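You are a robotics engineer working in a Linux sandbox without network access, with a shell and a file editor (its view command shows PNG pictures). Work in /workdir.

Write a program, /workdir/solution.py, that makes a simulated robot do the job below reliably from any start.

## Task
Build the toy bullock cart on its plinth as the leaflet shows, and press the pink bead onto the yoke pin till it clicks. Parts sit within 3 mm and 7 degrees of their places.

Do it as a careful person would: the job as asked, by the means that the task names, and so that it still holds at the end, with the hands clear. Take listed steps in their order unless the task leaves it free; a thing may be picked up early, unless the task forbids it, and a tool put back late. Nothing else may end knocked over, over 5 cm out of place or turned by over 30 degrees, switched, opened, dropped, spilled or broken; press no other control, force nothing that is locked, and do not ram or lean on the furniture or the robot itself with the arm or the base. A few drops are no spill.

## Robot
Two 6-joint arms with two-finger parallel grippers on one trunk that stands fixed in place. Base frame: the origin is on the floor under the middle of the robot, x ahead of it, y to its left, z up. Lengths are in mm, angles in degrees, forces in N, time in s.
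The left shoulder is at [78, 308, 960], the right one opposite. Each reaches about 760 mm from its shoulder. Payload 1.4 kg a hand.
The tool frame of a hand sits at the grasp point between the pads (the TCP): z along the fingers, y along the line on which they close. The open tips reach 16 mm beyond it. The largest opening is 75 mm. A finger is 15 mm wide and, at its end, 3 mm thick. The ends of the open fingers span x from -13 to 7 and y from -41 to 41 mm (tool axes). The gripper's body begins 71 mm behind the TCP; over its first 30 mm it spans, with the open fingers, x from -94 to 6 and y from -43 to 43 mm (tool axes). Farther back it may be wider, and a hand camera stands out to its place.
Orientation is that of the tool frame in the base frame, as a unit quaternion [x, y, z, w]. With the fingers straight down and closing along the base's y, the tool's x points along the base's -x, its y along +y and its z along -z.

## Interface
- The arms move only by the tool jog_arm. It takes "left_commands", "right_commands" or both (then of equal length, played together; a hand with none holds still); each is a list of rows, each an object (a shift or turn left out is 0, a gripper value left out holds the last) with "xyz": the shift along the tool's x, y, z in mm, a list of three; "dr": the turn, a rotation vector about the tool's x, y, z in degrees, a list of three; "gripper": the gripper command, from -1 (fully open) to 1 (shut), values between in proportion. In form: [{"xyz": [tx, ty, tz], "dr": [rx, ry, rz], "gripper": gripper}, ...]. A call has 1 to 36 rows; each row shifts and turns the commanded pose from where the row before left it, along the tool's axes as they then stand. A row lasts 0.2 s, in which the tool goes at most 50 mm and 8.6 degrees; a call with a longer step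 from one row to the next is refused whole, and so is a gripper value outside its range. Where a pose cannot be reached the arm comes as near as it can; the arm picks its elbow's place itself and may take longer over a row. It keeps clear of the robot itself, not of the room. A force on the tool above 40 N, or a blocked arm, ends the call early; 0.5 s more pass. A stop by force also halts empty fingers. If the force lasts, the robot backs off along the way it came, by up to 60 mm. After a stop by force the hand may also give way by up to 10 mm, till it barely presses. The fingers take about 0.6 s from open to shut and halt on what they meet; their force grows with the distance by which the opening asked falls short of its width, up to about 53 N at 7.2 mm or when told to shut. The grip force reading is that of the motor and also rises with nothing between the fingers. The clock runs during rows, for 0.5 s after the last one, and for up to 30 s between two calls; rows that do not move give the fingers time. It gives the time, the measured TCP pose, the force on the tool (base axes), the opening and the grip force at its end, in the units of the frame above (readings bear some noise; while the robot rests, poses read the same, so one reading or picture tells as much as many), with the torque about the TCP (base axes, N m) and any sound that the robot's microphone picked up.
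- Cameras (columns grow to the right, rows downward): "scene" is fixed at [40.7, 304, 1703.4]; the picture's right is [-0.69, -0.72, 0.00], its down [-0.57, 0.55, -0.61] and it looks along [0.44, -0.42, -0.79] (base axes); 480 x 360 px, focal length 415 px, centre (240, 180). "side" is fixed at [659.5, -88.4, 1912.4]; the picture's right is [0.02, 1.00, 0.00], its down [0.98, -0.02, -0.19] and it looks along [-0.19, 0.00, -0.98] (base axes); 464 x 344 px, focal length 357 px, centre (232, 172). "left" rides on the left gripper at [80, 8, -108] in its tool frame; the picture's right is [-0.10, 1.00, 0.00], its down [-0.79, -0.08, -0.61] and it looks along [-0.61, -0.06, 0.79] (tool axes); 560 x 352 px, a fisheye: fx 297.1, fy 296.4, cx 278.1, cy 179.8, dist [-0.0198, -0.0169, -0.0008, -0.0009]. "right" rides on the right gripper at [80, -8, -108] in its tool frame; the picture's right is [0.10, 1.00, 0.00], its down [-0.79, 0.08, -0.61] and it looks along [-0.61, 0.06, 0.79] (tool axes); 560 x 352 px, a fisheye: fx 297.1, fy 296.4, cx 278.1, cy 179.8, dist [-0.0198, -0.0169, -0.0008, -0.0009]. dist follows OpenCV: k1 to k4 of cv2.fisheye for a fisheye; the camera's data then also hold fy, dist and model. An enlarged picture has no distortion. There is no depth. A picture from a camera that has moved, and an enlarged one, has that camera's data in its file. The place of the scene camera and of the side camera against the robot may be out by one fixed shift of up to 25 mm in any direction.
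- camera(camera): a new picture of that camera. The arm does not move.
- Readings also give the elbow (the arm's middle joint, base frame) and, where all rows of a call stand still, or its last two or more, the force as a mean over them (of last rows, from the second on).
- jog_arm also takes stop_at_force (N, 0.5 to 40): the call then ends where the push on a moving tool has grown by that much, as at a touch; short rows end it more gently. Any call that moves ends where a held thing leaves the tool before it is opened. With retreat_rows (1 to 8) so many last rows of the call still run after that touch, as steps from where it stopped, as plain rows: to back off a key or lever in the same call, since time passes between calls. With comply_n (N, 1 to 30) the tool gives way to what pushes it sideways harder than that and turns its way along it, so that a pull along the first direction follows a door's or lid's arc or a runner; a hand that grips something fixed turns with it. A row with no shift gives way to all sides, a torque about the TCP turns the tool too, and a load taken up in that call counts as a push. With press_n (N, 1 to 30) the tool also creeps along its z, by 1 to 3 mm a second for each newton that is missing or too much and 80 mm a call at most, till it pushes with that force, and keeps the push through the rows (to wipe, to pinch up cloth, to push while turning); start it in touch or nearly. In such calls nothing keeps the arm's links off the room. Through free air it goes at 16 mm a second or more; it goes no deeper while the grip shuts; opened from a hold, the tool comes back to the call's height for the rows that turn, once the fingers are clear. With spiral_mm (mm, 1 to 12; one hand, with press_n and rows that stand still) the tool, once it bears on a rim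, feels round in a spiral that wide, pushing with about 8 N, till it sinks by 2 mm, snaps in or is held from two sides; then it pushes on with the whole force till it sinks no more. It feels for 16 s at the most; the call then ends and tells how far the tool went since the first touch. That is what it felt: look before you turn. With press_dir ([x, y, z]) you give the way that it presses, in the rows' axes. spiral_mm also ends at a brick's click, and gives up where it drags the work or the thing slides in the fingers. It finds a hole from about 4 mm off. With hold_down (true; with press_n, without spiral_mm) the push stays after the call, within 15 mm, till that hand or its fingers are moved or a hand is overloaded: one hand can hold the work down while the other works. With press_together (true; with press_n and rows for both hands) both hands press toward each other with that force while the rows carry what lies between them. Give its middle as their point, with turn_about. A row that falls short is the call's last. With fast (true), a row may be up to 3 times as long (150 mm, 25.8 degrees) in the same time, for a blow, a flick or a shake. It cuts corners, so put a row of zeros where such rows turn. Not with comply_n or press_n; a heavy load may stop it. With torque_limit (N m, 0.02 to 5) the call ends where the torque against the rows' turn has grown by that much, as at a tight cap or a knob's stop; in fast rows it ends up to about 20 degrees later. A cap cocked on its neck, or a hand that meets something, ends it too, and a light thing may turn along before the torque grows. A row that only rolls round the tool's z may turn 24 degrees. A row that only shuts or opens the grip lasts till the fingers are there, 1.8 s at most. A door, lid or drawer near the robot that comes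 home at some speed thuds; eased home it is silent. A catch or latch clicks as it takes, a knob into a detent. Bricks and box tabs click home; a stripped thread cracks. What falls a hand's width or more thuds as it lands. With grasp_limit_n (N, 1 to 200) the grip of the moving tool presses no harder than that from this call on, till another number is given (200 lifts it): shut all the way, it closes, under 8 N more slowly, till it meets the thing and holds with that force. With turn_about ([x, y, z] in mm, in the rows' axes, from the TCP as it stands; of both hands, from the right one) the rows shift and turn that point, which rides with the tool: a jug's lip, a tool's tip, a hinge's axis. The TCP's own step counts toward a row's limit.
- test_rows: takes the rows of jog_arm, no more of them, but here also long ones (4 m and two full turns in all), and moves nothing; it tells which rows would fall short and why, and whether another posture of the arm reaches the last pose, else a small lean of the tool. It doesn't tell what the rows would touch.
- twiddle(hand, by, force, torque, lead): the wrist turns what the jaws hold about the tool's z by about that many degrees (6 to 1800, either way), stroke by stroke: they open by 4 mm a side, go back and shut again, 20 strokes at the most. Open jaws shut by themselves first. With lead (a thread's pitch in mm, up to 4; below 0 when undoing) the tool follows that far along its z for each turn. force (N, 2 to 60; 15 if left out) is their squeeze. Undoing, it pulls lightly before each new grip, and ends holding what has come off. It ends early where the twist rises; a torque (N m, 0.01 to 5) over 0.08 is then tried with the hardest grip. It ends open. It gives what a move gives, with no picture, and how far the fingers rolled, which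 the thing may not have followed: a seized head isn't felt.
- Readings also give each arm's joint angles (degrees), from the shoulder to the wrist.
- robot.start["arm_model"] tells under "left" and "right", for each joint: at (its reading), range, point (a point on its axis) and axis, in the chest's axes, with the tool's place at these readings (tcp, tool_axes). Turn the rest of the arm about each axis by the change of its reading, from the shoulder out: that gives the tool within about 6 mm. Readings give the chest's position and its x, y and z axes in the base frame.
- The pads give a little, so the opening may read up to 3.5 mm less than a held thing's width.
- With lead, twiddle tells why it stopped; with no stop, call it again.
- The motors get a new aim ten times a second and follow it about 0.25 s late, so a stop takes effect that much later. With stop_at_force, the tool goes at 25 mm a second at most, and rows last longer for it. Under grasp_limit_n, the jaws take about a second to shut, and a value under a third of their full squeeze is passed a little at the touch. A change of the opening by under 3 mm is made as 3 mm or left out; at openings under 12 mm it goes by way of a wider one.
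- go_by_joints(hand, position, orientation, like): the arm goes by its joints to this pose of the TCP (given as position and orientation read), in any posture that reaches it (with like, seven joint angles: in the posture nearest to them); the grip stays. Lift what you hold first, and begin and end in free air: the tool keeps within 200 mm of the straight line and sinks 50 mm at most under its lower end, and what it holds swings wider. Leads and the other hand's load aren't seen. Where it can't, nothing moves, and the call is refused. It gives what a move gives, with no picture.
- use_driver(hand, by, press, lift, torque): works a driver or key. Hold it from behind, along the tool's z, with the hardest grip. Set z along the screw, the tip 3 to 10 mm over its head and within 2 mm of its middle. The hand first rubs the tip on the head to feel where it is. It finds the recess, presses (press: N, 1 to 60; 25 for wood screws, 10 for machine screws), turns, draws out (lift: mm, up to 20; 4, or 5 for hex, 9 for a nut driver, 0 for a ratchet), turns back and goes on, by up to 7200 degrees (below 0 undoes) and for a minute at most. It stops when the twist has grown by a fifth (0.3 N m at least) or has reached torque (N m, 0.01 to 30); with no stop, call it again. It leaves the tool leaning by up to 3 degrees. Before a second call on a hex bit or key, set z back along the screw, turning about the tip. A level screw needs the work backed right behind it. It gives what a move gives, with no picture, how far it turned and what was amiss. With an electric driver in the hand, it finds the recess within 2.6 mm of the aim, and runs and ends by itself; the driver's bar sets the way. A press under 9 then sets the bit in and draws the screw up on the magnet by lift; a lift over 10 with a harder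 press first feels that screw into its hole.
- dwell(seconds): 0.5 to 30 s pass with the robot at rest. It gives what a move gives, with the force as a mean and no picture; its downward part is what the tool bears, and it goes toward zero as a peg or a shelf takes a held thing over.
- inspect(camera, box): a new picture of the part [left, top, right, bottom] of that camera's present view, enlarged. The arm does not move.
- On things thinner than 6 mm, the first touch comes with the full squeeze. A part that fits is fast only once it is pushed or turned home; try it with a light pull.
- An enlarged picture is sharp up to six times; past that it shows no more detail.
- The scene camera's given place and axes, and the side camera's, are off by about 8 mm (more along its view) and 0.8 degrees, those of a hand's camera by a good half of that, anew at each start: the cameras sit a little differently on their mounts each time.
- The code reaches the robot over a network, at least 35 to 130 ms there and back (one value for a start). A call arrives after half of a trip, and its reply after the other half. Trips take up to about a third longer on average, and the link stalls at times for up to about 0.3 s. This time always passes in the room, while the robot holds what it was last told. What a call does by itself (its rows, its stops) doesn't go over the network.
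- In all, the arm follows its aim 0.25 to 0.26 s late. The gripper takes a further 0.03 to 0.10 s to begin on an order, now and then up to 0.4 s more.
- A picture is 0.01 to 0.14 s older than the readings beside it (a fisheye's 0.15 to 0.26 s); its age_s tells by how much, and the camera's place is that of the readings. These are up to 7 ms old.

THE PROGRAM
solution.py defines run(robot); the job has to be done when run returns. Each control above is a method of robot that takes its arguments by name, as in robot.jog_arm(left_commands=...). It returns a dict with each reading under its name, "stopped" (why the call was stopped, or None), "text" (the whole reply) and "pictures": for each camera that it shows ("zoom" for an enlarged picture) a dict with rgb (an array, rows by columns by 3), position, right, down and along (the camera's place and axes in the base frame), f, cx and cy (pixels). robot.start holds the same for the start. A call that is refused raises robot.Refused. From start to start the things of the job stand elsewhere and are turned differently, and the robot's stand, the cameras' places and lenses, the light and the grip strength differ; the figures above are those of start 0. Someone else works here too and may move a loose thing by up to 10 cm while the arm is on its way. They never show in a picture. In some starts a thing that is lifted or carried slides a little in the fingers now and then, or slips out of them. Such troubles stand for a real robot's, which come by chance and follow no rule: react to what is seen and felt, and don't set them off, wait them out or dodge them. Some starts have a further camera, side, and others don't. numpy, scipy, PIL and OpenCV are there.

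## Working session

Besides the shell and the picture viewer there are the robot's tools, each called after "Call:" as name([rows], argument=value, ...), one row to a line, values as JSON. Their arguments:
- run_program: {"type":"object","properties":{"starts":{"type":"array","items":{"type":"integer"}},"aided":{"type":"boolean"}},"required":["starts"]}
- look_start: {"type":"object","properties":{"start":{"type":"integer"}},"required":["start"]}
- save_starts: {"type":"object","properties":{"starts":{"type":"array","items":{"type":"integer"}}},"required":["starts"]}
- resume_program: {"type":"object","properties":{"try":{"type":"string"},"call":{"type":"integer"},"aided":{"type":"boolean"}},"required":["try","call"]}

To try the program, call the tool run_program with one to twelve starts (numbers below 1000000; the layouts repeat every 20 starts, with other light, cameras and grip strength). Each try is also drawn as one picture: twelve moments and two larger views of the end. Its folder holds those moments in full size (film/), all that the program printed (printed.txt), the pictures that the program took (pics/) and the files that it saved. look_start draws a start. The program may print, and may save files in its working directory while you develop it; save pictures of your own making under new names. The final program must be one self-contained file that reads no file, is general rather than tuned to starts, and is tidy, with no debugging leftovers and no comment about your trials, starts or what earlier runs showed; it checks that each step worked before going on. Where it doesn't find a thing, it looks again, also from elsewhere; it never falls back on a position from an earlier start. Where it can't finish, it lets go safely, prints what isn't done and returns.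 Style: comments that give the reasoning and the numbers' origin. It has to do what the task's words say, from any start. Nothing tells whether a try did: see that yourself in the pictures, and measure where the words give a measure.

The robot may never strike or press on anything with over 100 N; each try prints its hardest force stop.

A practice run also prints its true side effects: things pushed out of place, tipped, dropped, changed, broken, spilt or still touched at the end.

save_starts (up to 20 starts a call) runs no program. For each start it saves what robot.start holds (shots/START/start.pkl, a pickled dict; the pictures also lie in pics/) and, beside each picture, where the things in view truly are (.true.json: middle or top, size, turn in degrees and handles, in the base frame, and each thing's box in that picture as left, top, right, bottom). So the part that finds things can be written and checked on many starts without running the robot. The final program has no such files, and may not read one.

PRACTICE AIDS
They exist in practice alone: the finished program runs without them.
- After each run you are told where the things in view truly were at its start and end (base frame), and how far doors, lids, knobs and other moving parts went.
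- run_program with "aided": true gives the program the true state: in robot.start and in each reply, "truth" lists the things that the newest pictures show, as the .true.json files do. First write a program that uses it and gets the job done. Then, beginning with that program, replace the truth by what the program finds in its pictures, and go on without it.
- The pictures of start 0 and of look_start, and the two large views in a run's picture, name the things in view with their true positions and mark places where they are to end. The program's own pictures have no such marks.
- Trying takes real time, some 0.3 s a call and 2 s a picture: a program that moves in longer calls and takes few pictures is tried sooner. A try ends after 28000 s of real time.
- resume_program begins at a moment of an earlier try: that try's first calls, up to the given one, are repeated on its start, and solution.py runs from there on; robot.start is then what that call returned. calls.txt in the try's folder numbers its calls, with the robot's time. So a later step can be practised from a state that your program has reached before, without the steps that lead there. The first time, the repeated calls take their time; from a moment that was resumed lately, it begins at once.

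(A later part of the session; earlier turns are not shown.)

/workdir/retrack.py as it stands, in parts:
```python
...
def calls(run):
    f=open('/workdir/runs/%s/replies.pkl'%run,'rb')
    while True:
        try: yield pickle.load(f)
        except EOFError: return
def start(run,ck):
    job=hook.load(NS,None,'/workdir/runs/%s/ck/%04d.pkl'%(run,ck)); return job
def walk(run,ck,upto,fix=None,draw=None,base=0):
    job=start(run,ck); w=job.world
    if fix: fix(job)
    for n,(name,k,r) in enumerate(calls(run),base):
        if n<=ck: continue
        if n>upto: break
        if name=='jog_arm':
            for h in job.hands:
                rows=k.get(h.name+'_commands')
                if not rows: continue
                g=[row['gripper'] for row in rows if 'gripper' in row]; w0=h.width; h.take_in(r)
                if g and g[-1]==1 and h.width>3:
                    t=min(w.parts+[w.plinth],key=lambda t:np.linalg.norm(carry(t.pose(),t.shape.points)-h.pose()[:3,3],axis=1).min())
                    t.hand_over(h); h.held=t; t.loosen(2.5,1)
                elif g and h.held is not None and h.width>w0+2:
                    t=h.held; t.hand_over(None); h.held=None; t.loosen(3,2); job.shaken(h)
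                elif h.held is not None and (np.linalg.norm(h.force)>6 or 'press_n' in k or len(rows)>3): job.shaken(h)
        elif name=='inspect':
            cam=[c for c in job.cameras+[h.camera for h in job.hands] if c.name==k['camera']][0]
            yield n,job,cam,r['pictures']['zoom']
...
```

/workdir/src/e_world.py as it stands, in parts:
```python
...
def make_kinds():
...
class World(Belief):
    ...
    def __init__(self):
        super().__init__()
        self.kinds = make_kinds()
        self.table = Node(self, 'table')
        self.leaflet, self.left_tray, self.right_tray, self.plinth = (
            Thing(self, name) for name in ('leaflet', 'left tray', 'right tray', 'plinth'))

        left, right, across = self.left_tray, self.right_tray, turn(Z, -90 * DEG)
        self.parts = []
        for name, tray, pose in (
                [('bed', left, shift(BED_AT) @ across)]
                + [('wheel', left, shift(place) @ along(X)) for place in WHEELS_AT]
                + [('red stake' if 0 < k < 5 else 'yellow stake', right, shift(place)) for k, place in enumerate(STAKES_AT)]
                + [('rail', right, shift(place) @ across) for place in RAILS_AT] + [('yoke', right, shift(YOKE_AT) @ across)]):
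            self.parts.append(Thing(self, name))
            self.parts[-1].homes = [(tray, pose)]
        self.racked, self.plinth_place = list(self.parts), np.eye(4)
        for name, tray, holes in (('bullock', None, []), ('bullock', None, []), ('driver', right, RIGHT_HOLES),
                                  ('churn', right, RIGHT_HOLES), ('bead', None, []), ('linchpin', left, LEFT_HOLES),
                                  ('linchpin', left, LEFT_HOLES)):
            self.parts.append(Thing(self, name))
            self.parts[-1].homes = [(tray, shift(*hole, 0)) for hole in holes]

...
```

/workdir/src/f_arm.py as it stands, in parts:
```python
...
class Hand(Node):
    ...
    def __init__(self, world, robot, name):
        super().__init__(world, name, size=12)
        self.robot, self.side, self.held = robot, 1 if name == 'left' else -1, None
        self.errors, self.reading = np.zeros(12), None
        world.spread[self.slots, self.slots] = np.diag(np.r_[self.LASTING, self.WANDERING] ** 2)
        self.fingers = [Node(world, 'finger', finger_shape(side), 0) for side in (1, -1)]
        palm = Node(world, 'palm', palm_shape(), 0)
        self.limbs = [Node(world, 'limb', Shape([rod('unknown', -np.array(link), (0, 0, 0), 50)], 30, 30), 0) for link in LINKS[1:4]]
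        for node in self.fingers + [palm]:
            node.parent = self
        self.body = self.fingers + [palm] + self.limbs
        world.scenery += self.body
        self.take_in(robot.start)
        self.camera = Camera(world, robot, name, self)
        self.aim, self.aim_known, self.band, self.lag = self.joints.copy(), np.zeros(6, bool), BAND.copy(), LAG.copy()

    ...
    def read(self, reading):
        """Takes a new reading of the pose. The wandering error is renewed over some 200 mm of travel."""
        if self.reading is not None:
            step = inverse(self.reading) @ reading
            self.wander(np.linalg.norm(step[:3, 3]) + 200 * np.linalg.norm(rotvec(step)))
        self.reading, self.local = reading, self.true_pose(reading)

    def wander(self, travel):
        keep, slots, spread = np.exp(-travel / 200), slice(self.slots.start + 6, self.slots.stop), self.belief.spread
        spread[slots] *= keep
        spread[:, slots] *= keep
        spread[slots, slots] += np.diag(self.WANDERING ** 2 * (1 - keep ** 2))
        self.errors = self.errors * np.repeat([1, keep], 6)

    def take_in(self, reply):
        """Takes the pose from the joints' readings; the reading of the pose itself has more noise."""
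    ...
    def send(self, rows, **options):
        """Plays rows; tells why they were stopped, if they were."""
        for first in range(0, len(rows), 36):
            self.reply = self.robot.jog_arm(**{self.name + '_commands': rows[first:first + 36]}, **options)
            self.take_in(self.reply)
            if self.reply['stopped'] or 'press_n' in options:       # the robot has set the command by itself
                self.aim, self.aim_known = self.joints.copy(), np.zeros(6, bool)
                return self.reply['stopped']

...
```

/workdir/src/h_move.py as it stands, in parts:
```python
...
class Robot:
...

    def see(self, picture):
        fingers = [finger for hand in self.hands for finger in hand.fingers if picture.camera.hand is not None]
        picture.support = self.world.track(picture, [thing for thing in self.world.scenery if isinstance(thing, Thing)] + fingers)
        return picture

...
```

```bash
cd /workdir && python - <<'EOF'
def sub(f,a,b,n=1):
    s=open('/workdir/'+f).read(); assert s.count(a)>=1,(f,a); open('/workdir/'+f,'w').write(s.replace(a,b) if n==0 else s.replace(a,b,n))
sub('src/f_arm.py','''            self.take_in(self.reply)
''','''            for hand in self.belief.hands:      # an arm at rest creeps, too
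                hand.take_in(self.reply)
''')
sub('src/f_arm.py','''        world.scenery += self.body
''','''        world.scenery += self.body
        world.hands.append(self)
''')
sub('src/e_world.py','''        self.kinds = make_kinds()
''','''        self.kinds, self.hands = make_kinds(), []
''')
sub('src/h_move.py','''    def see(self, picture):
''','''    def see(self, picture):
        for hand in self.hands:     # the joints have some play
            hand.wander(0.7)
''')
sub('retrack.py','''                if not rows: continue
''','''                if not rows: h.take_in(r); continue
''')
sub('retrack.py','''; return job
''','''; job.world.hands=job.hands; return job
''')
EOF
time python retrack.py 022_start3 52 160
```

```text
54 r 0.5s [ 2.3 -0.7  2.3] [-6.4 -3.9  0.9]  tray 0.78 bull 0.73 bull 0.72 plin 0.67
56 r 0.4s [ 2.6 -0.6  2.6] [-5.4 -2.   0.7]  tray 0.68 bull 0.55 bull 0.68
61 r 0.6s [ 2.6 -0.8  2.6] [-5.  -0.6 -0.8]  tray 0.79 bull 0.66 bull 0.72 plin 0.72
63 r 0.4s [ 1.5 -0.6  2.8] [-7.  -3.1  0.3] (array([ 65.4, -39.2,  37.7]), array([ 1.2, -0.8,  0.4])) tray 0.85 bull 0.71 plin 0.74
66 r 0.2s [ 0.9 -0.2  2.7] [-6.7 -3.6 -0.1] (array([ 62. , -35.2,  24. ]), array([ 0.3, -0.5,  0. ])) bull 0.62 plin 0.71
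67 l 0.9s [-1.3 -0.2 -1.8] [-9.   1.3  0.4] (array([ 62.2, -35.6,  23.3]), array([ 0.6, -0.8,  0.1])) tray 0.68 bull 0.83 bull 0.63 plin 0.76
75 r 0.2s [ 0.7 -0.6  2.8] [-6.3 -2.9 -3.2] (array([ 58.9, -38.3,  19.6]), array([0.2, 1.8, 0. ])) bull 0.66 plin 0.53
76 l 0.8s [-1.3 -0.1 -1.9] [-8.5  1.7  0.3] (array([ 59.2, -38.1,  21.7]), array([0.3, 1.6, 0.1])) tray 0.74 bull 0.86 bull 0.67 plin 0.74
85 r 0.2s [ 1.7 -0.7  3. ] [-4.8 -3.1 -4.4] (array([ 57.9, -38.8,  14.9]), array([-0.9,  3. ,  0.5])) bull 0.65 plin 0.51
86 l 0.8s [-1.4 -0.2 -1.8] [-7.7  1.1 -0.1] (array([ 59. , -38.8,  17.4]), array([-0.5,  2.9,  0.6])) tray 0.77 bull 0.78 bull 0.67 plin 0.27
89 r 0.2s [ 1.5 -0.5  3.5] [-4.  -4.8 -3. ] (array([ 58. , -39.8,  16.2]), array([-1.2,  2.8, -0. ])) bull 0.63 plin 0.49
90 l 0.6s [-1.4 -0.3 -1.7] [-7.2  0.9  0.6] (array([ 59.3, -39.7,  18.1]), array([-0.9,  2.6,  0.1])) tray 0.77 bull 0.78 bull 0.70 plin 0.74
98 r 0.3s [ 1.8 -1.3  3.1] [-5.3 -4.1  0.9] (array([ 62.5, -37.5,  11.5]), array([-0.4,  1.4,  0.1])) bull 0.65 plin 0.71
99 l 0.7s [-1.3 -0.2 -1.7] [-7.5  1.5 -0.2] (array([ 62.9, -37.9,  10. ]), array([-0.3,  0.7,  0.2])) tray 0.84 bull 0.78 bull 0.64 plin 0.71
101 r 0.3s [ 1.3 -1.6  3.2] [-4.2 -4.   1.8] (array([ 58.2, -37.8,   9.3]), array([-0.2,  6. ,  0.1])) bull 0.20 plin 0.69
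102 l 0.7s [-1.3 -0.3 -1.7] [-7.2  1.7  0.1] (array([ 58. , -37.7,   9.6]), array([-0.1,  5.5,  0.2])) tray 0.80 bull 0.76 bull 0.24 plin 0.69
105 r 0.4s [ 1.8 -1.   2.7] [-3.1 -2.9  0.3] (array([ 74.2, -36. ,  -8.3]), array([ 0.4,  2. , -0.8])) bull 0.21 plin 0.77
106 l 0.7s [-1.2 -0.2 -1.8] [-7.   1.6 -0.2] (array([ 73.9, -36.5,  -8.1]), array([ 0.4,  2. , -0.6])) tray 0.60 bull 0.72 bull 0.20 plin 0.74
112 r 0.3s [ 1.4 -0.8  2.7] [-3.6 -2.6  1.5] (array([ 74. , -36.5,  -8. ]), array([ 0.4,  2. , -0.6])) bull 0.15 plin 0.77
114 r 0.4s [ 1.4 -1.   2.4] [-5.1 -3.4  1.5] (array([ 74.1, -36.2,  -8. ]), array([ 0.3,  2. , -0.5])) bull 0.15 plin 0.76
117 r 0.3s [ 1.3 -1.2  2.6] [-4.4 -2.6  0.9] (array([ 74.2, -36.2,  -7.8]), array([ 0.3,  2. , -0.5])) bull 0.16 plin 0.73
125 r 0.4s [ 1.4 -0.5  2.5] [-4.  -3.5 -0.6] (array([ 75.1, -35.1,  24.6]), array([-0.1,  1.1, -0.4])) bull 0.15 plin 0.70
127 r 0.5s [ 1.6 -0.9  3. ] [-4.4 -5.5  0.8] (array([80.9, 45.1, 18.8]), array([ 1.4,  0.7, -1.9])) tray 0.54 bull 0.13 plin 0.76
130 r 0.4s [ 1.9 -0.9  3. ] [-4.5 -5.7  0.7] (array([75.3, 42. ,  8.5]), array([ 1.1,  1.3, -0.8])) tray 0.88 bull 0.14 plin 0.78
131 l 0.9s [-0.1  0.2 -2.5] [-6.   3.2 -0.5] (array([73.9, 41.4,  7.7]), array([ 1.1,  1.2, -0.7])) tray 0.63 bull 0.43 bull 0.25 plin 0.64
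137 r 0.5s [ 2.  -1.2  3.4] [-4.5 -4.4 -0.1] (array([72.1, 40.7,  3.2]), array([ 0.4,  1.8, -0.8])) tray 0.88 bull 0.16 plin 0.79
138 l 0.7s [-0.   0.1 -2.4] [-5.2  3.1 -0.7] (array([71. , 39.4,  1.8]), array([ 0.5,  1.8, -0.8])) tray 0.64 bull 0.54 bull 0.22 plin 0.60
142 r 0.4s [ 1.9 -1.4  3.3] [-3.9 -5.1 -0.5] (array([71.6, 41.6,  2.8]), array([ 0.8,  1.9, -1. ])) tray 0.87 bull 0.15 plin 0.78
143 l 0.7s [-0.   0.  -2.5] [-5.4  3.3 -0.1] (array([71.3, 42.2,  2.7]), array([ 0.8,  1.7, -1. ])) tray 0.66 bull 0.55 bull 0.21 plin 0.61
147 r 0.4s [ 1.8 -1.3  3.3] [-4.1 -4.9 -1.1] (array([72.5, 41.7,  3.3]), array([ 0.2,  1.8, -1. ])) tray 0.87 bull 0.12 plin 0.75
148 l 0.7s [-0.   0.1 -2.5] [-5.6  3.4 -0.5] (array([72.1, 41.2,  3.1]), array([ 0.3,  1.7, -1. ])) tray 0.68 bull 0.57 bull 0.21 plin 0.60
151 r 0.4s [ 2.3 -0.7  3.3] [-4.2 -5.6 -0.4] (array([75. , 41.2, -4.7]), array([-0.2,  2.2, -1.2])) tray 0.89 bull 0.14 plin 0.76
152 l 0.7s [-0.   0.1 -2.4] [-5.9  3.5 -0.9] (array([75. , 40.8, -4.9]), array([-0.6,  1.3, -1.3])) tray 0.60 bull 0.76 bull 0.25 plin 0.64
155 r 0.4s [1.9 0.4 3.1] [-4.5 -4.7 -1.1] (array([63.9, 38.1,  9.8]), array([-0.4, -1.1, -0.3])) tray 0.89 bull 0.70 plin 0.76
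156 l 0.6s [-0.   0.1 -2.5] [-5.8  3.1 -0.9] (array([63. , 38.1,  9.9]), array([-0.1, -0.3, -0.3])) tray 0.78 bull 0.74 bull 0.76 plin 0.69
real	0m19.512s
user	0m33.553s
sys	0m0.246s
```

```bash
cd /workdir && ls && wc -l src/*
```

```text
__pycache__
an1.py
an2.py
an3.py
build.py
cal.pkl
dev.py
fake.py
fit.py
hook.py
kin0.py
layouts.pkl
pics
rect.py
retrack.py
runs
sess.py
shots
solution.py
src
start0
t_plan.py
t_survey.py
tile.py
v
x1.py
x2.py
x3.py
   301 src/a_geometry.py
   203 src/b_parts.py
   321 src/c_sight.py
   108 src/d_search.py
   198 src/e_world.py
   283 src/f_arm.py
   236 src/g_plan.py
   199 src/h_move.py
   274 src/i_job.py
  2123 total
```

```bash
cd /workdir && cat src/a_geometry.py src/b_parts.py
```

```text
import itertools

import cv2
import numpy as np
from scipy.spatial import ConvexHull, cKDTree
from scipy.spatial.transform import Rotation

X, Y, Z = np.eye(3)
DEG = np.pi / 180


class Trouble(Exception):
    """A step didn't go as planned; the message tells what was seen or felt."""


# ---------------------------------------------------------------- poses (4 x 4 matrices, mm)

def unit(v):
    v = np.asarray(v, float)
    return v / np.maximum(np.linalg.norm(v, axis=-1, keepdims=True), 1e-12)


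def frame(rotation=np.eye(3), position=(0, 0, 0)):
    """A pose, or a stack of poses, from rotation matrices and positions."""
    rotation, position = np.asarray(rotation, float), np.asarray(position, float)
    pose = np.zeros(np.broadcast_shapes(rotation.shape[:-2], position.shape[:-1]) + (4, 4))
    pose[..., :3, :3], pose[..., :3, 3], pose[..., 3, 3] = rotation, position, 1
    return pose


def shift(*position):
    return frame(position=position[0] if len(position) == 1 else position)


def turn(axis, angle=1.0):
    """The turn about an axis by an angle in radians, or by each of an array of angles."""
    vector = np.asarray(angle, float)[..., None] * np.asarray(axis, float)
    return frame(Rotation.from_rotvec(vector.reshape(-1, 3)).as_matrix().reshape(vector.shape[:-1] + (3, 3)))


def inverse(pose):
    rotation = np.swapaxes(pose[..., :3, :3], -1, -2)
    return frame(rotation, -(rotation @ pose[..., :3, 3:])[..., 0])


def carry(pose, points):
    """Points of a frame, given in the frame that its pose is given in."""
    return np.asarray(points, float) @ np.swapaxes(pose[..., :3, :3], -1, -2) + (
        pose[..., None, :3, 3] if pose.ndim > 2 else pose[:3, 3])


def rotvec(pose):
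    return Rotation.from_matrix(pose[..., :3, :3]).as_rotvec()


def small_pose(step):
    """The pose for six numbers: a rotation vector and a shift."""
    return shift(step[3:]) @ turn(step[:3])


def adjoint(pose):
    """Maps a small motion in a frame's own axes to the same motion about the origin of the outer frame."""
    rotation = pose[:3, :3]
    return np.block([[rotation, np.zeros((3, 3))], [np.cross(pose[:3, 3], rotation.T).T, rotation]])


def along(axis, position=(0, 0, 0)):
    """A frame whose z lies along the axis."""
    z = unit(axis)
    x = unit(np.cross(Y if abs(z[1]) < 0.9 else X, z))
    return frame(np.c_[x, np.cross(z, x), z], position)


def angle_between(a, b):
    return np.arccos(np.clip(np.sum(unit(a) * unit(b), -1), -1, 1))


def dot(a, b):
    return np.einsum('...i,...i->...', a, b)


def spread_out(count):
    """Directions spread evenly over the sphere."""
    z, angle = np.linspace(-1, 1, count), np.arange(count) * np.pi * (3 - np.sqrt(5))
    return np.c_[np.sqrt(1 - z * z) * np.cos(angle), np.sqrt(1 - z * z) * np.sin(angle), z]


SPREAD_OUT = spread_out(200)


# ---------------------------------------------------------------- solids

class Lathe:
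    """A turned solid. The profile runs from bottom to top as (radius, height[, paint up to here])."""

    def __init__(self, paint, profile, pose=np.eye(4)):
        self.pose, self.paints = pose, []
        for point in profile[1:]:
            self.paints.append(PAINT_NUMBER[point[2] if len(point) > 2 else paint])
        self.profile = np.array([point[:2] for point in profile], float)


class Block:
    """The convex hull of some corners."""

    def __init__(self, paint, corners):
        self.paint, self.corners = PAINT_NUMBER[paint], np.array(corners, float)


def box(paint, xs, ys, zs):
    return Block(paint, list(itertools.product(xs, ys, zs)))


def rod(paint, start, end, radius, end_radius=None):
    length = np.linalg.norm(np.subtract(end, start))
    return Lathe(paint, [(0, 0), (radius, 0), (end_radius or radius, length), (0, length)],
                 along(np.subtract(end, start), start))


def ball(paint, centre, radius, length=None, axis=Z):
    arc = np.linspace(0, np.pi, 9)
    return Lathe(paint, list(zip(radius * np.sin(arc), -(length or radius) * np.cos(arc))), along(axis, centre))


def mouth(centre, radius, axis=Z):
    """A hole as it looks from outside: a dark disc that lies just on the surface."""
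    return Lathe('hole', [(radius, 0), (radius, 0.03), (0, 0.04)], along(axis, centre))


def steps(length, spacing, least=1):
    """Fractions that divide a length evenly."""
    count = max(least, int(length / spacing + 0.63))
    return (np.arange(count) + 0.5) / count


class Shape:
    """A rigid set of solids, laid out for ray casting, for finding its edges and for clearance checks."""

    def __init__(self, solids, spacing=1.0, grain=2.5):
        self.spacing, self.grain = spacing, grain
        self.cones, self.planes, self.blocks, self.creases, self.flanks, self.skin = [], [], [], [], [], []
        for solid in solids:
            (self.add_lathe if isinstance(solid, Lathe) else self.add_block)(solid)
        self.cones = np.reshape(self.cones, (-1, 12))     # base, axis, radius, its growth, height, paint, reach, side
        self.planes = np.reshape(self.planes, (-1, 16, 4))
        self.blocks = np.reshape(self.blocks, (-1, 5))    # middle, reach, paint
        self.creases = np.vstack(self.creases)            # point, tangent, both normals, sharp or not, spacing
        self.flanks = np.vstack(self.flanks + [np.zeros((0, 11))])   # point of the axis, axis, radius, normal, side, spacing
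        skin = np.vstack(self.skin)
        self.points, self.normals, self.paints = skin[:, :3], skin[:, 3:6], skin[:, 6].astype(int)
        self.middle = (self.points.min(0) + self.points.max(0)) / 2
        self.reach = np.linalg.norm(self.points - self.middle, axis=1).max() + grain
        # A golden-ratio sequence: any share of the edge points picked by it is spread evenly.
        self.lots = np.arange(len(self.creases) + len(self.flanks)) * 0.6180339887 % 1
        self.extremes = self.points[np.unique(np.argmax(self.points @ SPREAD_OUT.T, 0))]
        self.faces = {}

    def add_lathe(self, lathe):
        x, y, axis = lathe.pose[:3, :3].T
        origin, profile = lathe.pose[:3, 3], lathe.profile
        spans = np.diff(profile, axis=0)
        normals = unit(spans[:, ::-1] * [1, -1])

        def ring(radius, spacing, least, phase=0.0):
            angles = 2 * np.pi * (steps(2 * np.pi * radius, spacing, least) + phase)
            return np.outer(np.cos(angles), x) + np.outer(np.sin(angles), y)

        for i, ((radius, height), (wider, higher), (outward, upward)) in enumerate(zip(profile, spans, normals)):
            base, length, paint = origin + height * axis, np.hypot(wider, higher), lathe.paints[i]
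            rise = higher if abs(higher) > 0.01 else 0.01      # a flat face is a very low cone
            reach = np.hypot(max(radius, radius + wider), higher / 2)
            self.cones.append([*base, *axis, radius, wider, rise, paint, reach, 1])
            for t in steps(length, self.grain):
                out = ring(radius + t * wider, self.grain, 3, 0.37 * t)
                self.skin.append(np.c_[base + t * higher * axis + (radius + t * wider) * out,
                                       outward * out + upward * axis, np.full(len(out), paint)])
            if abs(outward) > 0.2 and length > 0.2:
                ts = steps(length, self.spacing)
                self.flanks += [np.array([[*(base + t * higher * axis), *axis, radius + t * wider, outward, upward,
                                           side, length / len(ts)] for t in ts]) for side in (1, -1)]
            if radius > 0 and (i > 0 or np.allclose(profile[0], profile[-1])):
                out = ring(radius, self.spacing, 16)
                sharp = normals[i - 1] @ normals[i] < np.cos(28 * DEG) or lathe.paints[i - 1] != paint
                self.creases.append(np.c_[base + radius * out, np.cross(axis, out),
                                          normals[i - 1, 0] * out + normals[i - 1, 1] * axis, outward * out + upward * axis,
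                                          np.tile([sharp, 2 * np.pi * radius / len(out)], (len(out), 1))])

    def add_block(self, block):
        corners, hull = block.corners, ConvexHull(block.corners)
        faces = {}
        for plane in hull.equations:
            faces[tuple(np.flatnonzero(abs(corners @ plane[:3] + plane[3]) < 1e-6))] = plane
        faces = sorted(faces.items())
        self.planes.append(np.array([faces[i % len(faces)][1] for i in range(16)]))
        middle = corners.mean(0)
        self.blocks.append([*middle, np.linalg.norm(corners - middle, axis=1).max(), block.paint])
        for (one, plane), (other, next_plane) in itertools.combinations(faces, 2):
            ends = corners[sorted(set(one) & set(other))]
            if len(ends) == 2:
                length = np.linalg.norm(ends[1] - ends[0])
                ts = steps(length, self.spacing)
                sharp = plane[:3] @ next_plane[:3] < np.cos(28 * DEG)
                self.creases.append(np.c_[ends[0] + np.outer(ts, ends[1] - ends[0]), np.tile(
                    [*unit(ends[1] - ends[0]), *plane[:3], *next_plane[:3], sharp, length / len(ts)], (len(ts), 1))])
                ts = steps(length, self.grain)
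                self.skin.append(np.c_[ends[0] + np.outer(ts, ends[1] - ends[0]), np.tile(
                    [*unit(plane[:3] + next_plane[:3]), block.paint], (len(ts), 1))])
        for members, plane in faces:
            face = along(plane[:3], corners[members[0]])
            flat = carry(inverse(face), corners[list(members)])
            low, size = flat.min(0), np.ptp(flat, axis=0)
            grid = np.meshgrid(*[low[k] + size[k] * steps(size[k], self.grain) for k in (0, 1)], [0])
            points = carry(face, np.stack(grid, -1).reshape(-1, 3))
            points = points[(points @ hull.equations[:, :3].T + hull.equations[:, 3]).max(1) < 1e-6]
            self.skin.append(np.c_[points, np.tile([*plane[:3], block.paint], (len(points), 1))])

    def outline(self, eye):
        """Points and tangents of all edges, whether each may show from the eye, and the length it stands for."""
        c, f = self.creases, self.flanks
        one, other = dot(eye - c[:, :3], c[:, 6:9]) > 0, dot(eye - c[:, :3], c[:, 9:12]) > 0
        shows = (one != other) | (one & (c[:, 12] > 0))
        # A cone's silhouette lies where its normal is square to the line of sight.
        axis, radius, outward, upward, side = f[:, 3:6], f[:, 6], f[:, 7], f[:, 8], f[:, 9]
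        height = dot(eye - f[:, :3], axis)
        toward = eye - f[:, :3] - height[:, None] * axis
        cos = (radius - upward * height / outward) / (np.linalg.norm(toward, axis=1) + 1e-9)
        sin = side * np.sqrt(np.clip(1 - cos * cos, 0, 1))
        out = cos[:, None] * unit(toward) + sin[:, None] * np.cross(axis, unit(toward))
        return (np.vstack([c[:, :3], f[:, :3] + radius[:, None] * out]),
                np.vstack([c[:, 3:6], outward[:, None] * axis - upward[:, None] * out]),
                np.r_[shows, abs(cos) < 0.98], np.r_[c[:, 13], f[:, 10]])

    def face(self, way):
        """What shows from afar in one of the SPREAD_OUT directions: 100 points, their paints and the area."""
        if way not in self.faces:
            view = along(SPREAD_OUT[way], self.middle)
            flat, eye = carry(inverse(view), self.extremes), carry(view, 3000 * Z)
            low, size = flat.min(0)[:2], np.ptp(flat, axis=0)[:2]
            grid = low + size * np.c_[np.arange(500) * 0.6180339887 % 1, steps(500, 1)]
            rays = unit(carry(view, np.c_[grid, np.zeros(500)]) - eye)
            distance, owner, paint, _ = Stage([(self, np.eye(4))], eye).cast(rays)
            hits = np.flatnonzero(owner == 0) if owner.max() == 0 else np.zeros(1, int)
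            some = hits[(steps(100, 1) * len(hits)).astype(int)]
            self.faces[way] = eye + distance[some, None] * rays[some], paint[some], size.prod() * len(hits) / 500
        return self.faces[way]


class Stage:
    """Placed shapes as seen from one eye; tells what rays from that eye meet first."""

    def __init__(self, placed, eye):
        cones, planes, blocks = [], [], []
        for number, (shape, pose) in enumerate(placed):
            rotation, position = pose[:3, :3], pose[:3, 3] - eye
            c, b, normals = shape.cones, shape.blocks, shape.planes[..., :3] @ rotation.T
            cones.append(np.c_[c[:, :3] @ rotation.T + position, c[:, 3:6] @ rotation.T, c[:, 6:11], np.full(len(c), number)])
            planes.append(np.dstack([normals, shape.planes[..., 3] - normals @ position]))
            blocks.append(np.c_[b[:, :3] @ rotation.T + position, b[:, 3:], np.full(len(b), number)])
        self.cones, self.planes, self.blocks = np.vstack(cones), np.vstack(planes), np.vstack(blocks)

    @staticmethod
    def near_pairs(rays, middles, reaches):
        """The rays and solids for which the ray meets the solid's bounding ball."""
        square = dot(middles, middles) - reaches ** 2
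        least = np.where(square > 0, np.sqrt(abs(square)), -1e9)
        return np.nonzero(rays @ middles.T > least)

    def cast(self, rays):
        """For each unit ray: distance, number of the shape (-1 for none), paint and normal."""
        c = self.cones
        i, k = self.near_pairs(rays, c[:, :3] + c[:, 3:6] * c[:, 8:9] / 2, c[:, 10])
        c, d = c[k], rays[i]
        base, axis, slope = c[:, :3], c[:, 3:6], c[:, 7] / c[:, 8]
        z0, z1 = -dot(base, axis), dot(d, axis)
        r0, r1 = c[:, 6] + slope * z0, slope * z1
        qa, qb, qc = 1 - z1 * z1 - r1 * r1, -dot(base, d) - z0 * z1 - r0 * r1, dot(base, base) - z0 * z0 - r0 * r0
        square = qb * qb - qa * qc
        ts = (np.array([[1], [-1]]) * np.sqrt(abs(square)) - qb) / (qa + 1e-15)
        share = (z0 + ts * z1) / c[:, 8]
        t = np.where((square > 0) & (share >= 0) & (share <= 1) & (ts > 0), ts, np.inf).min(0)
        hit = np.isfinite(t)
        c, t, i, axis = c[hit], t[hit], i[hit], axis[hit]
        out = t[:, None] * d[hit] - c[:, :3]
        out = unit(out - dot(out, axis)[:, None] * axis)
        hits = [np.c_[i, t, c[:, 11], c[:, 9], unit(c[:, 8:9] * out - c[:, 7:8] * axis)]]

        i, k = self.near_pairs(rays, self.blocks[:, :3], self.blocks[:, 3])
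        planes = self.planes[k]
        facing = dot(planes[..., :3], rays[i, None]) + 1e-12
        ts = -planes[..., 3] / facing
        entries = np.where(facing < 0, ts, -np.inf)
        t = entries.max(1)
        hit = (t < np.where(facing > 0, ts, np.inf).min(1)) & (t > 0)
        hits.append(np.c_[i, t, self.blocks[k, 5], self.blocks[k, 4], planes[np.arange(len(k)), entries.argmax(1), :3]][hit])

        hits = np.vstack(hits)
        hits = hits[np.argsort(hits[:, 1])]
        which, first = np.unique(hits[:, 0].astype(int), return_index=True)
        result = np.tile([1e5, -1, 0, 0, 0, 0], (len(rays), 1))
        result[which] = hits[first, 1:]
        return result[:, 0], result[:, 1].astype(int), result[:, 2].astype(int), result[:, 3:]


# ---------------------------------------------------------------- what things look like
# Sizes in mm, measured in enlarged pictures of the parts.

# Usual colour (RGB), and how much brightness and hue vary with the light (as logarithms).
PAINTS = {
    'unknown': (90, 90, 90, 1.2, 0.6),
    'table': (82, 102, 119, 0.4, 0.1),
    'tray': (157, 119, 79, 0.3, 0.09),
    'maroon': (84, 42, 34, 0.35, 0.15),
    'black': (30, 22, 20, 0.5, 0.17),
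    'hole': (50, 26, 13, 0.5, 0.4),
    'peg': (165, 128, 86, 0.35, 0.11),
    'orange': (215, 113, 44, 0.25, 0.2),
    'red': (130, 42, 28, 0.35, 0.28),
    'yellow': (160, 118, 33, 0.35, 0.27),
    'green': (50, 92, 49, 0.35, 0.2),
    'blue': (49, 69, 119, 0.35, 0.2),
    'pink': (176, 68, 107, 0.35, 0.2),
    'white': (186, 175, 159, 0.3, 0.08),
    'paper': (180, 170, 159, 0.3, 0.08),
    'brass': (100, 80, 42, 0.5, 0.22),
    'skin': (145, 85, 50, 0.3, 0.15),
    'grey': (66, 63, 62, 0.6, 0.08),
}
PAINT_NUMBER = {name: number for number, name in enumerate(PAINTS)}

TABLE_TOP = 740
TRAY_HEIGHT = 16
PLINTH_HALF = np.array([138, 64])
SLAB, POST_TOP = ~15.50, ~66.00          # heights of the plinth's top and of its posts
POCKET_X, POCKET_Y, POCKET_FLOOR = ~62.00, ~38.00, ~5.50
BED_X = ~-71.60                        # where the middle of the bed lies on the plinth
PEG_X = ~51.40                         # the plinth's pegs, from the middle of the bed
DECK = ~8.98                          # thickness of the bed
STAKE_X, STAKE_Y, RIDER_X = ~43.98, ~22.50, ~22.01
AXLE_Z, PIN_Y = ~-7.65, ~59.42            # the axle's height, and the cross holes in it
HUB, BOLSTER = ~9.90, ~30.08             # half the length of a hub, and of the block that it rests against
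YOKE_X, POLE_TOP, SEAT_TOP = ~165.10, ~8.35, ~14.24
STAKE_TOP = ~39.83
BACK = ~47.55                          # height of the axis of a bullock's body


def peg(length, radius=2.5):
    """The profile of a peg with a pointed end, up to the shoulder at height 0."""
    return [(0, -length, 'peg'), (~1.38, -length, 'peg'), (radius, ~1.46 - length, 'peg'), (radius, 0, 'peg')]


def plinth_shape():
    (long, wide), half_x, half_y = PLINTH_HALF, ~35.50, ~13.50
    back, front = POCKET_X - half_x, POCKET_X + half_x
    solids = [box('maroon', (-long, back), (-wide, wide), (0, SLAB)), box('maroon', (front, long), (-wide, wide), (0, SLAB)),
              box('maroon', (back, front), (-wide, wide), (0, POCKET_FLOOR))]
    for ys in ((-wide, -POCKET_Y - half_y), (half_y - POCKET_Y, POCKET_Y - half_y), (POCKET_Y + half_y, wide)):
        solids.append(box('maroon', (back, front), ys, (POCKET_FLOOR, SLAB)))
    for side, zs in itertools.product((1, -1), ((~0.08, ~1.70), (~10.88, ~12.29))):       # lines of the painted band
        solids.append(box('peg', (-135, 135), (side * wide, side * (wide + 0.05)), zs))
    for x in (BED_X - PEG_X, BED_X + PEG_X):
        solids.append(Lathe('black', [(~9.19, SLAB), (~7.63, ~21.39), (~5.84, ~39.26), (~7.64, ~58.57), (~7.95, POST_TOP),
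                                      (2.6, POST_TOP), (2.6, ~73.13, 'peg'), (1.5, 74.7, 'peg'), (0, 74.7, 'peg')], shift(x, 0, 0)))
    solids.append(Lathe('black', [(~6.29, SLAB), (~4.41, ~22.24), (~2.87, ~38.53), (~4.60, ~58.88), (~5.61, POST_TOP), (0, POST_TOP)],
                        shift(BED_X + YOKE_X, 0, 0)))
    return Shape(solids, 1.5, 3)


def bed_shape():
    long, wide, pole, block, seat, stub = ~60.06, ~29.94, ~5.12, ~7.51, ~3.01, ~4.87
    pin = ~2.46
    solids = [box('orange', (-long, long), (-wide, wide), (0, DECK)),
              box('orange', (long, 234 - long), (-pole, pole), (0, POLE_TOP)),
              box('maroon', (-block, block), (-BOLSTER, BOLSTER), (~-15.82, 0)),
              box('peg', (YOKE_X - seat, YOKE_X + seat), (-seat, seat), (POLE_TOP, SEAT_TOP)),
              Lathe('peg', [(pin, SEAT_TOP), (pin, ~23.26), (1.6, 25), (0, 25)], shift(YOKE_X, 0, 0))]
    for side in (1, -1):
        solids += [Lathe('peg', [(stub, BOLSTER), (stub, ~68.39), (3, 71), (0, 71)], along(side * Y, (0, 0, AXLE_Z))),
                   mouth((0, side * PIN_Y, AXLE_Z + stub - 0.1), ~2.08)]
        solids += [mouth((x, y, DECK), ~2.91) for x, y in ((side * PEG_X, 0), (side * RIDER_X, 0), (0, side * STAKE_Y),
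                                                        (STAKE_X, side * STAKE_Y), (-STAKE_X, side * STAKE_Y))]
    return Shape(solids)


def wheel_shape():
    inner, side, tyre, outer, bore, nose, belly = ~33.83, ~3.97, ~2.99, ~41.34, ~6.40, ~8.27, ~10.69
    shoulder, lip = ~2.41, ~40.26
    solids = [Lathe('red', [(inner, -side), (lip, -side), (outer, -tyre), (outer, tyre, 'black'), (lip, side), (inner, side),
                            (inner, -side)]),
              Lathe('green', [(bore, -HUB), (nose, -HUB), (belly, -shoulder), (belly, shoulder), (nose, HUB), (bore, HUB),
                              (bore, -HUB)])]
    for angle in np.arange(8) * 45 * DEG:
        way = np.array([np.cos(angle), np.sin(angle), 0])
        solids.append(rod('yellow', 10 * way, inner * way, ~2.17))
    return Shape(solids, 1.5)


def linchpin_shape():
    pin, length, top = ~1.88, ~10.96, ~18.18
    return Shape([Lathe('brass', [(0, -length), (~0.42, -length), (pin, ~-9.94), (pin, 0), (~4.73, 0), (~5.62, ~1.41), (~5.93, ~13.45),
                                  (~3.97, top), (0, top)])], 0.6, 1.5)


def stake_shape(paint):
    return Shape([Lathe(paint, peg(9) + [
        (~5.78, 0), (~5.82, ~3.99), (~4.70, ~7.69, 'black'), (~5.61, ~11.70), (~5.86, ~26.07), (~4.90, ~31.95), (~5.48, ~35.53, 'black'),
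        (~5.53, ~35.59), (~6.02, STAKE_TOP), (~2.39, STAKE_TOP), (~2.59, ~48.97, 'peg'), (~0.62, 52, 'peg'), (0, 52, 'peg')])], 0.8, 2)


def churn_shape():
    return Shape([Lathe('blue', peg(9) + [
        (~7.89, 0), (~12.12, ~5.63), (~13.70, ~13.89), (~13.38, ~16.99, 'white'), (~12.13, ~21.99), (~5.98, ~30.43), (~6.81, ~35.01),
        (~9.11, ~39.53), (~9.47, ~45.95), (0, 47)])])


def driver_shape():
    top = ~64.45
    return Shape([Lathe('white', peg(9) + [
        (~10.92, 0), (~11.96, ~5.98), (~10.42, ~20.04), (~10.28, ~23.86, 'pink'), (~10.98, ~34.04), (~4.96, ~40.92), (~7.18, ~43.78, 'skin'),
        (~7.97, ~53.33, 'skin'), (~8.98, ~53.08, 'pink'), (~12.15, ~57.24, 'pink'), (~9.76, top, 'pink'), (0, top, 'pink')])])


def bead_shape():
    top = ~19.07
    return Shape([Lathe('pink', [(0, 0), (~2.69, 0, 'hole'), (~6.39, 0), (~7.58, ~3.48), (~7.47, ~13.99), (~6.07, ~15.77), (~3.43, top),
                                 (0, top)])], 0.6, 1.5)


def rail_shape():
    return Shape([box('green', (-56, 56), (-6, 6), (0, 8))] + [mouth((x, 0, 8), ~2.75) for x in (-STAKE_X, 0, STAKE_X)])


def yoke_shape():
    long, wide, high, hole = ~57.81, ~5.70, ~6.67, ~3.33
    return Shape([box('blue', (-long, long), (-wide, wide), (0, high)), box('hole', (-hole, hole), (-hole, hole), (high, high + 0.04))])


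def bullock_shape():
    long, wide, base = ~34.40, ~13.03, ~6.64
    solids = [box('green', (-long, long), (-wide, wide), (0, base)),
              Lathe('white', [(0, ~-37.72), (~7.62, ~-36.77), (~12.35, ~-31.29), (~13.70, ~-17.76), (~14.11, ~-15.85, 'yellow'),
                              (~14.15, ~2.20, 'red'), (~13.64, ~4.06, 'yellow'), (~13.68, ~17.03), (~12.15, ~24.72), (0, ~37.16)],
                    along(X, (0, 0, BACK))),
              ball('white', (~13.16, 0, ~62.35), ~7.78),
              rod('white', (~20.85, 0, ~49.59), (~45.58, 0, ~54.70), ~7.92, ~7.30),
              Lathe('white', [(0, ~-1.93), (~3.97, 0), (~8.46, ~7.07), (~5.07, ~23.40), (~4.36, ~27.40, 'black'), (0, 24, 'black')],
                    along((1, 0, ~-0.62), (~44.94, 0, ~60.72))),
              rod('black', (~-39.39, 0, ~49.51), (~-39.58, 0, ~25.95), 1.3)]
    for side in (1, -1):
        horn = [(~48.12, side * ~4.40, ~62.57), (~48.11, side * ~10.83, ~68.79), (~48.07, side * ~11.20, ~77.50), (~49.17, side * ~6.34, 85)]
        solids += [rod('orange', horn[i], horn[i + 1], 2.6 - 0.6 * i, 2 - 0.6 * i) for i in range(3)]
        solids += [Lathe('white', [(~3.75, base), (~3.55, ~10.47, 'black'), (~2.95, ~19.56), (~5.59, 42)], shift(x, side * ~6.98, 0))
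                   for x in (~19.90, ~-24.00)]
    return Shape(solids, 1.3)


# The trays: origin in the middle of the top; x runs from the near edge to the far one.
LEFT_HOLES = [(~-110.05, ~65.11), (~-110.04, ~0.04)]
RIGHT_HOLES = [(~-85.12, ~-49.90), (~-85.26, ~-108.16)]
BED_AT = (65, 60, 20)
WHEELS_AT = [(-50, 65.5, 29.2), (-50, -59.5, 29.2)]
STAKES_AT = [(x, y, 0) for x in (-105.5, -55.5) for y in (105, 55, 5)]       # the first and the last are yellow
RAILS_AT = [(-0.5, 63, 8), (44.5, 63, 8)]
YOKE_AT = (89.5, 63.5, 8)
TRAY_HALF = np.array([140, 135])


def tray_shape(holes, radius, battens):
    return Shape([box('tray', *np.outer(TRAY_HALF, (-1, 1)), (-TRAY_HEIGHT, 0))] + [mouth((x, y, 0), radius) for x, y in holes]
                 + [box('tray', xs, (y - 3, y + 3), (0, height)) for xs, y, height in battens], 2, 4)


def left_tray_shape():
    return tray_shape(LEFT_HOLES, ~2.48, [((~29.78, ~100.30), y, BED_AT[2]) for y in (~26.59, ~97.05)])


def right_tray_shape():
    return tray_shape(RIGHT_HOLES, ~3.26, [((~-18.69, ~108.78), y, YOKE_AT[2]) for y in (~40.96, ~85.80)])


# A finger in tool axes, with its pad at y = 0. Each level is z, then the spans in x and in y.
FINGER = np.array([(-71, -85, 7, 3, 23), (-56.2, -69.3, 8.5, 3.2, 22.5), (-12.8, -31.8, 8, 0.85, 5.9), (14.6, -7.2, 7, 0, 2.4),
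                   (16, -3.4, 4.7, 0, 1.8)])


def finger_spans(z):
    return [np.interp(z, FINGER[:, 0], span) for span in FINGER.T[1:]]


def finger_shape(side):
    rings = [[(x, side * y, level[0]) for x in level[1:3] for y in level[3:]] for level in FINGER]
    return Shape([Block('grey', low + high) for low, high in zip(rings, rings[1:])], 1, 3)


def palm_shape():
    """The gripper's body, with the camera on its stalk and the motor that rolls it."""
    return Shape([box('grey', (-94, 6), (-50, 50), (-90, -71)), rod('grey', (-44, 0, -90), (-44, 0, -200), 29),
                  box('grey', (-20, 76), (-9, 9), (-124, -114))], 8, 8)


def leaflet_shape():
    """A board that leans back on a stand. The origin is the middle of its lower edge."""
    wide, back, high = ~210.00, ~143.00, ~270.00
    return Shape([Block('paper', [(x + thick, y, z) for x, z in ((0, 0), (back, high)) for thick in (0, 3) for y in (-wide, wide)]),
                  box('paper', (3, ~190.00), (-wide, wide), (0, 3))], 4, 8)
```

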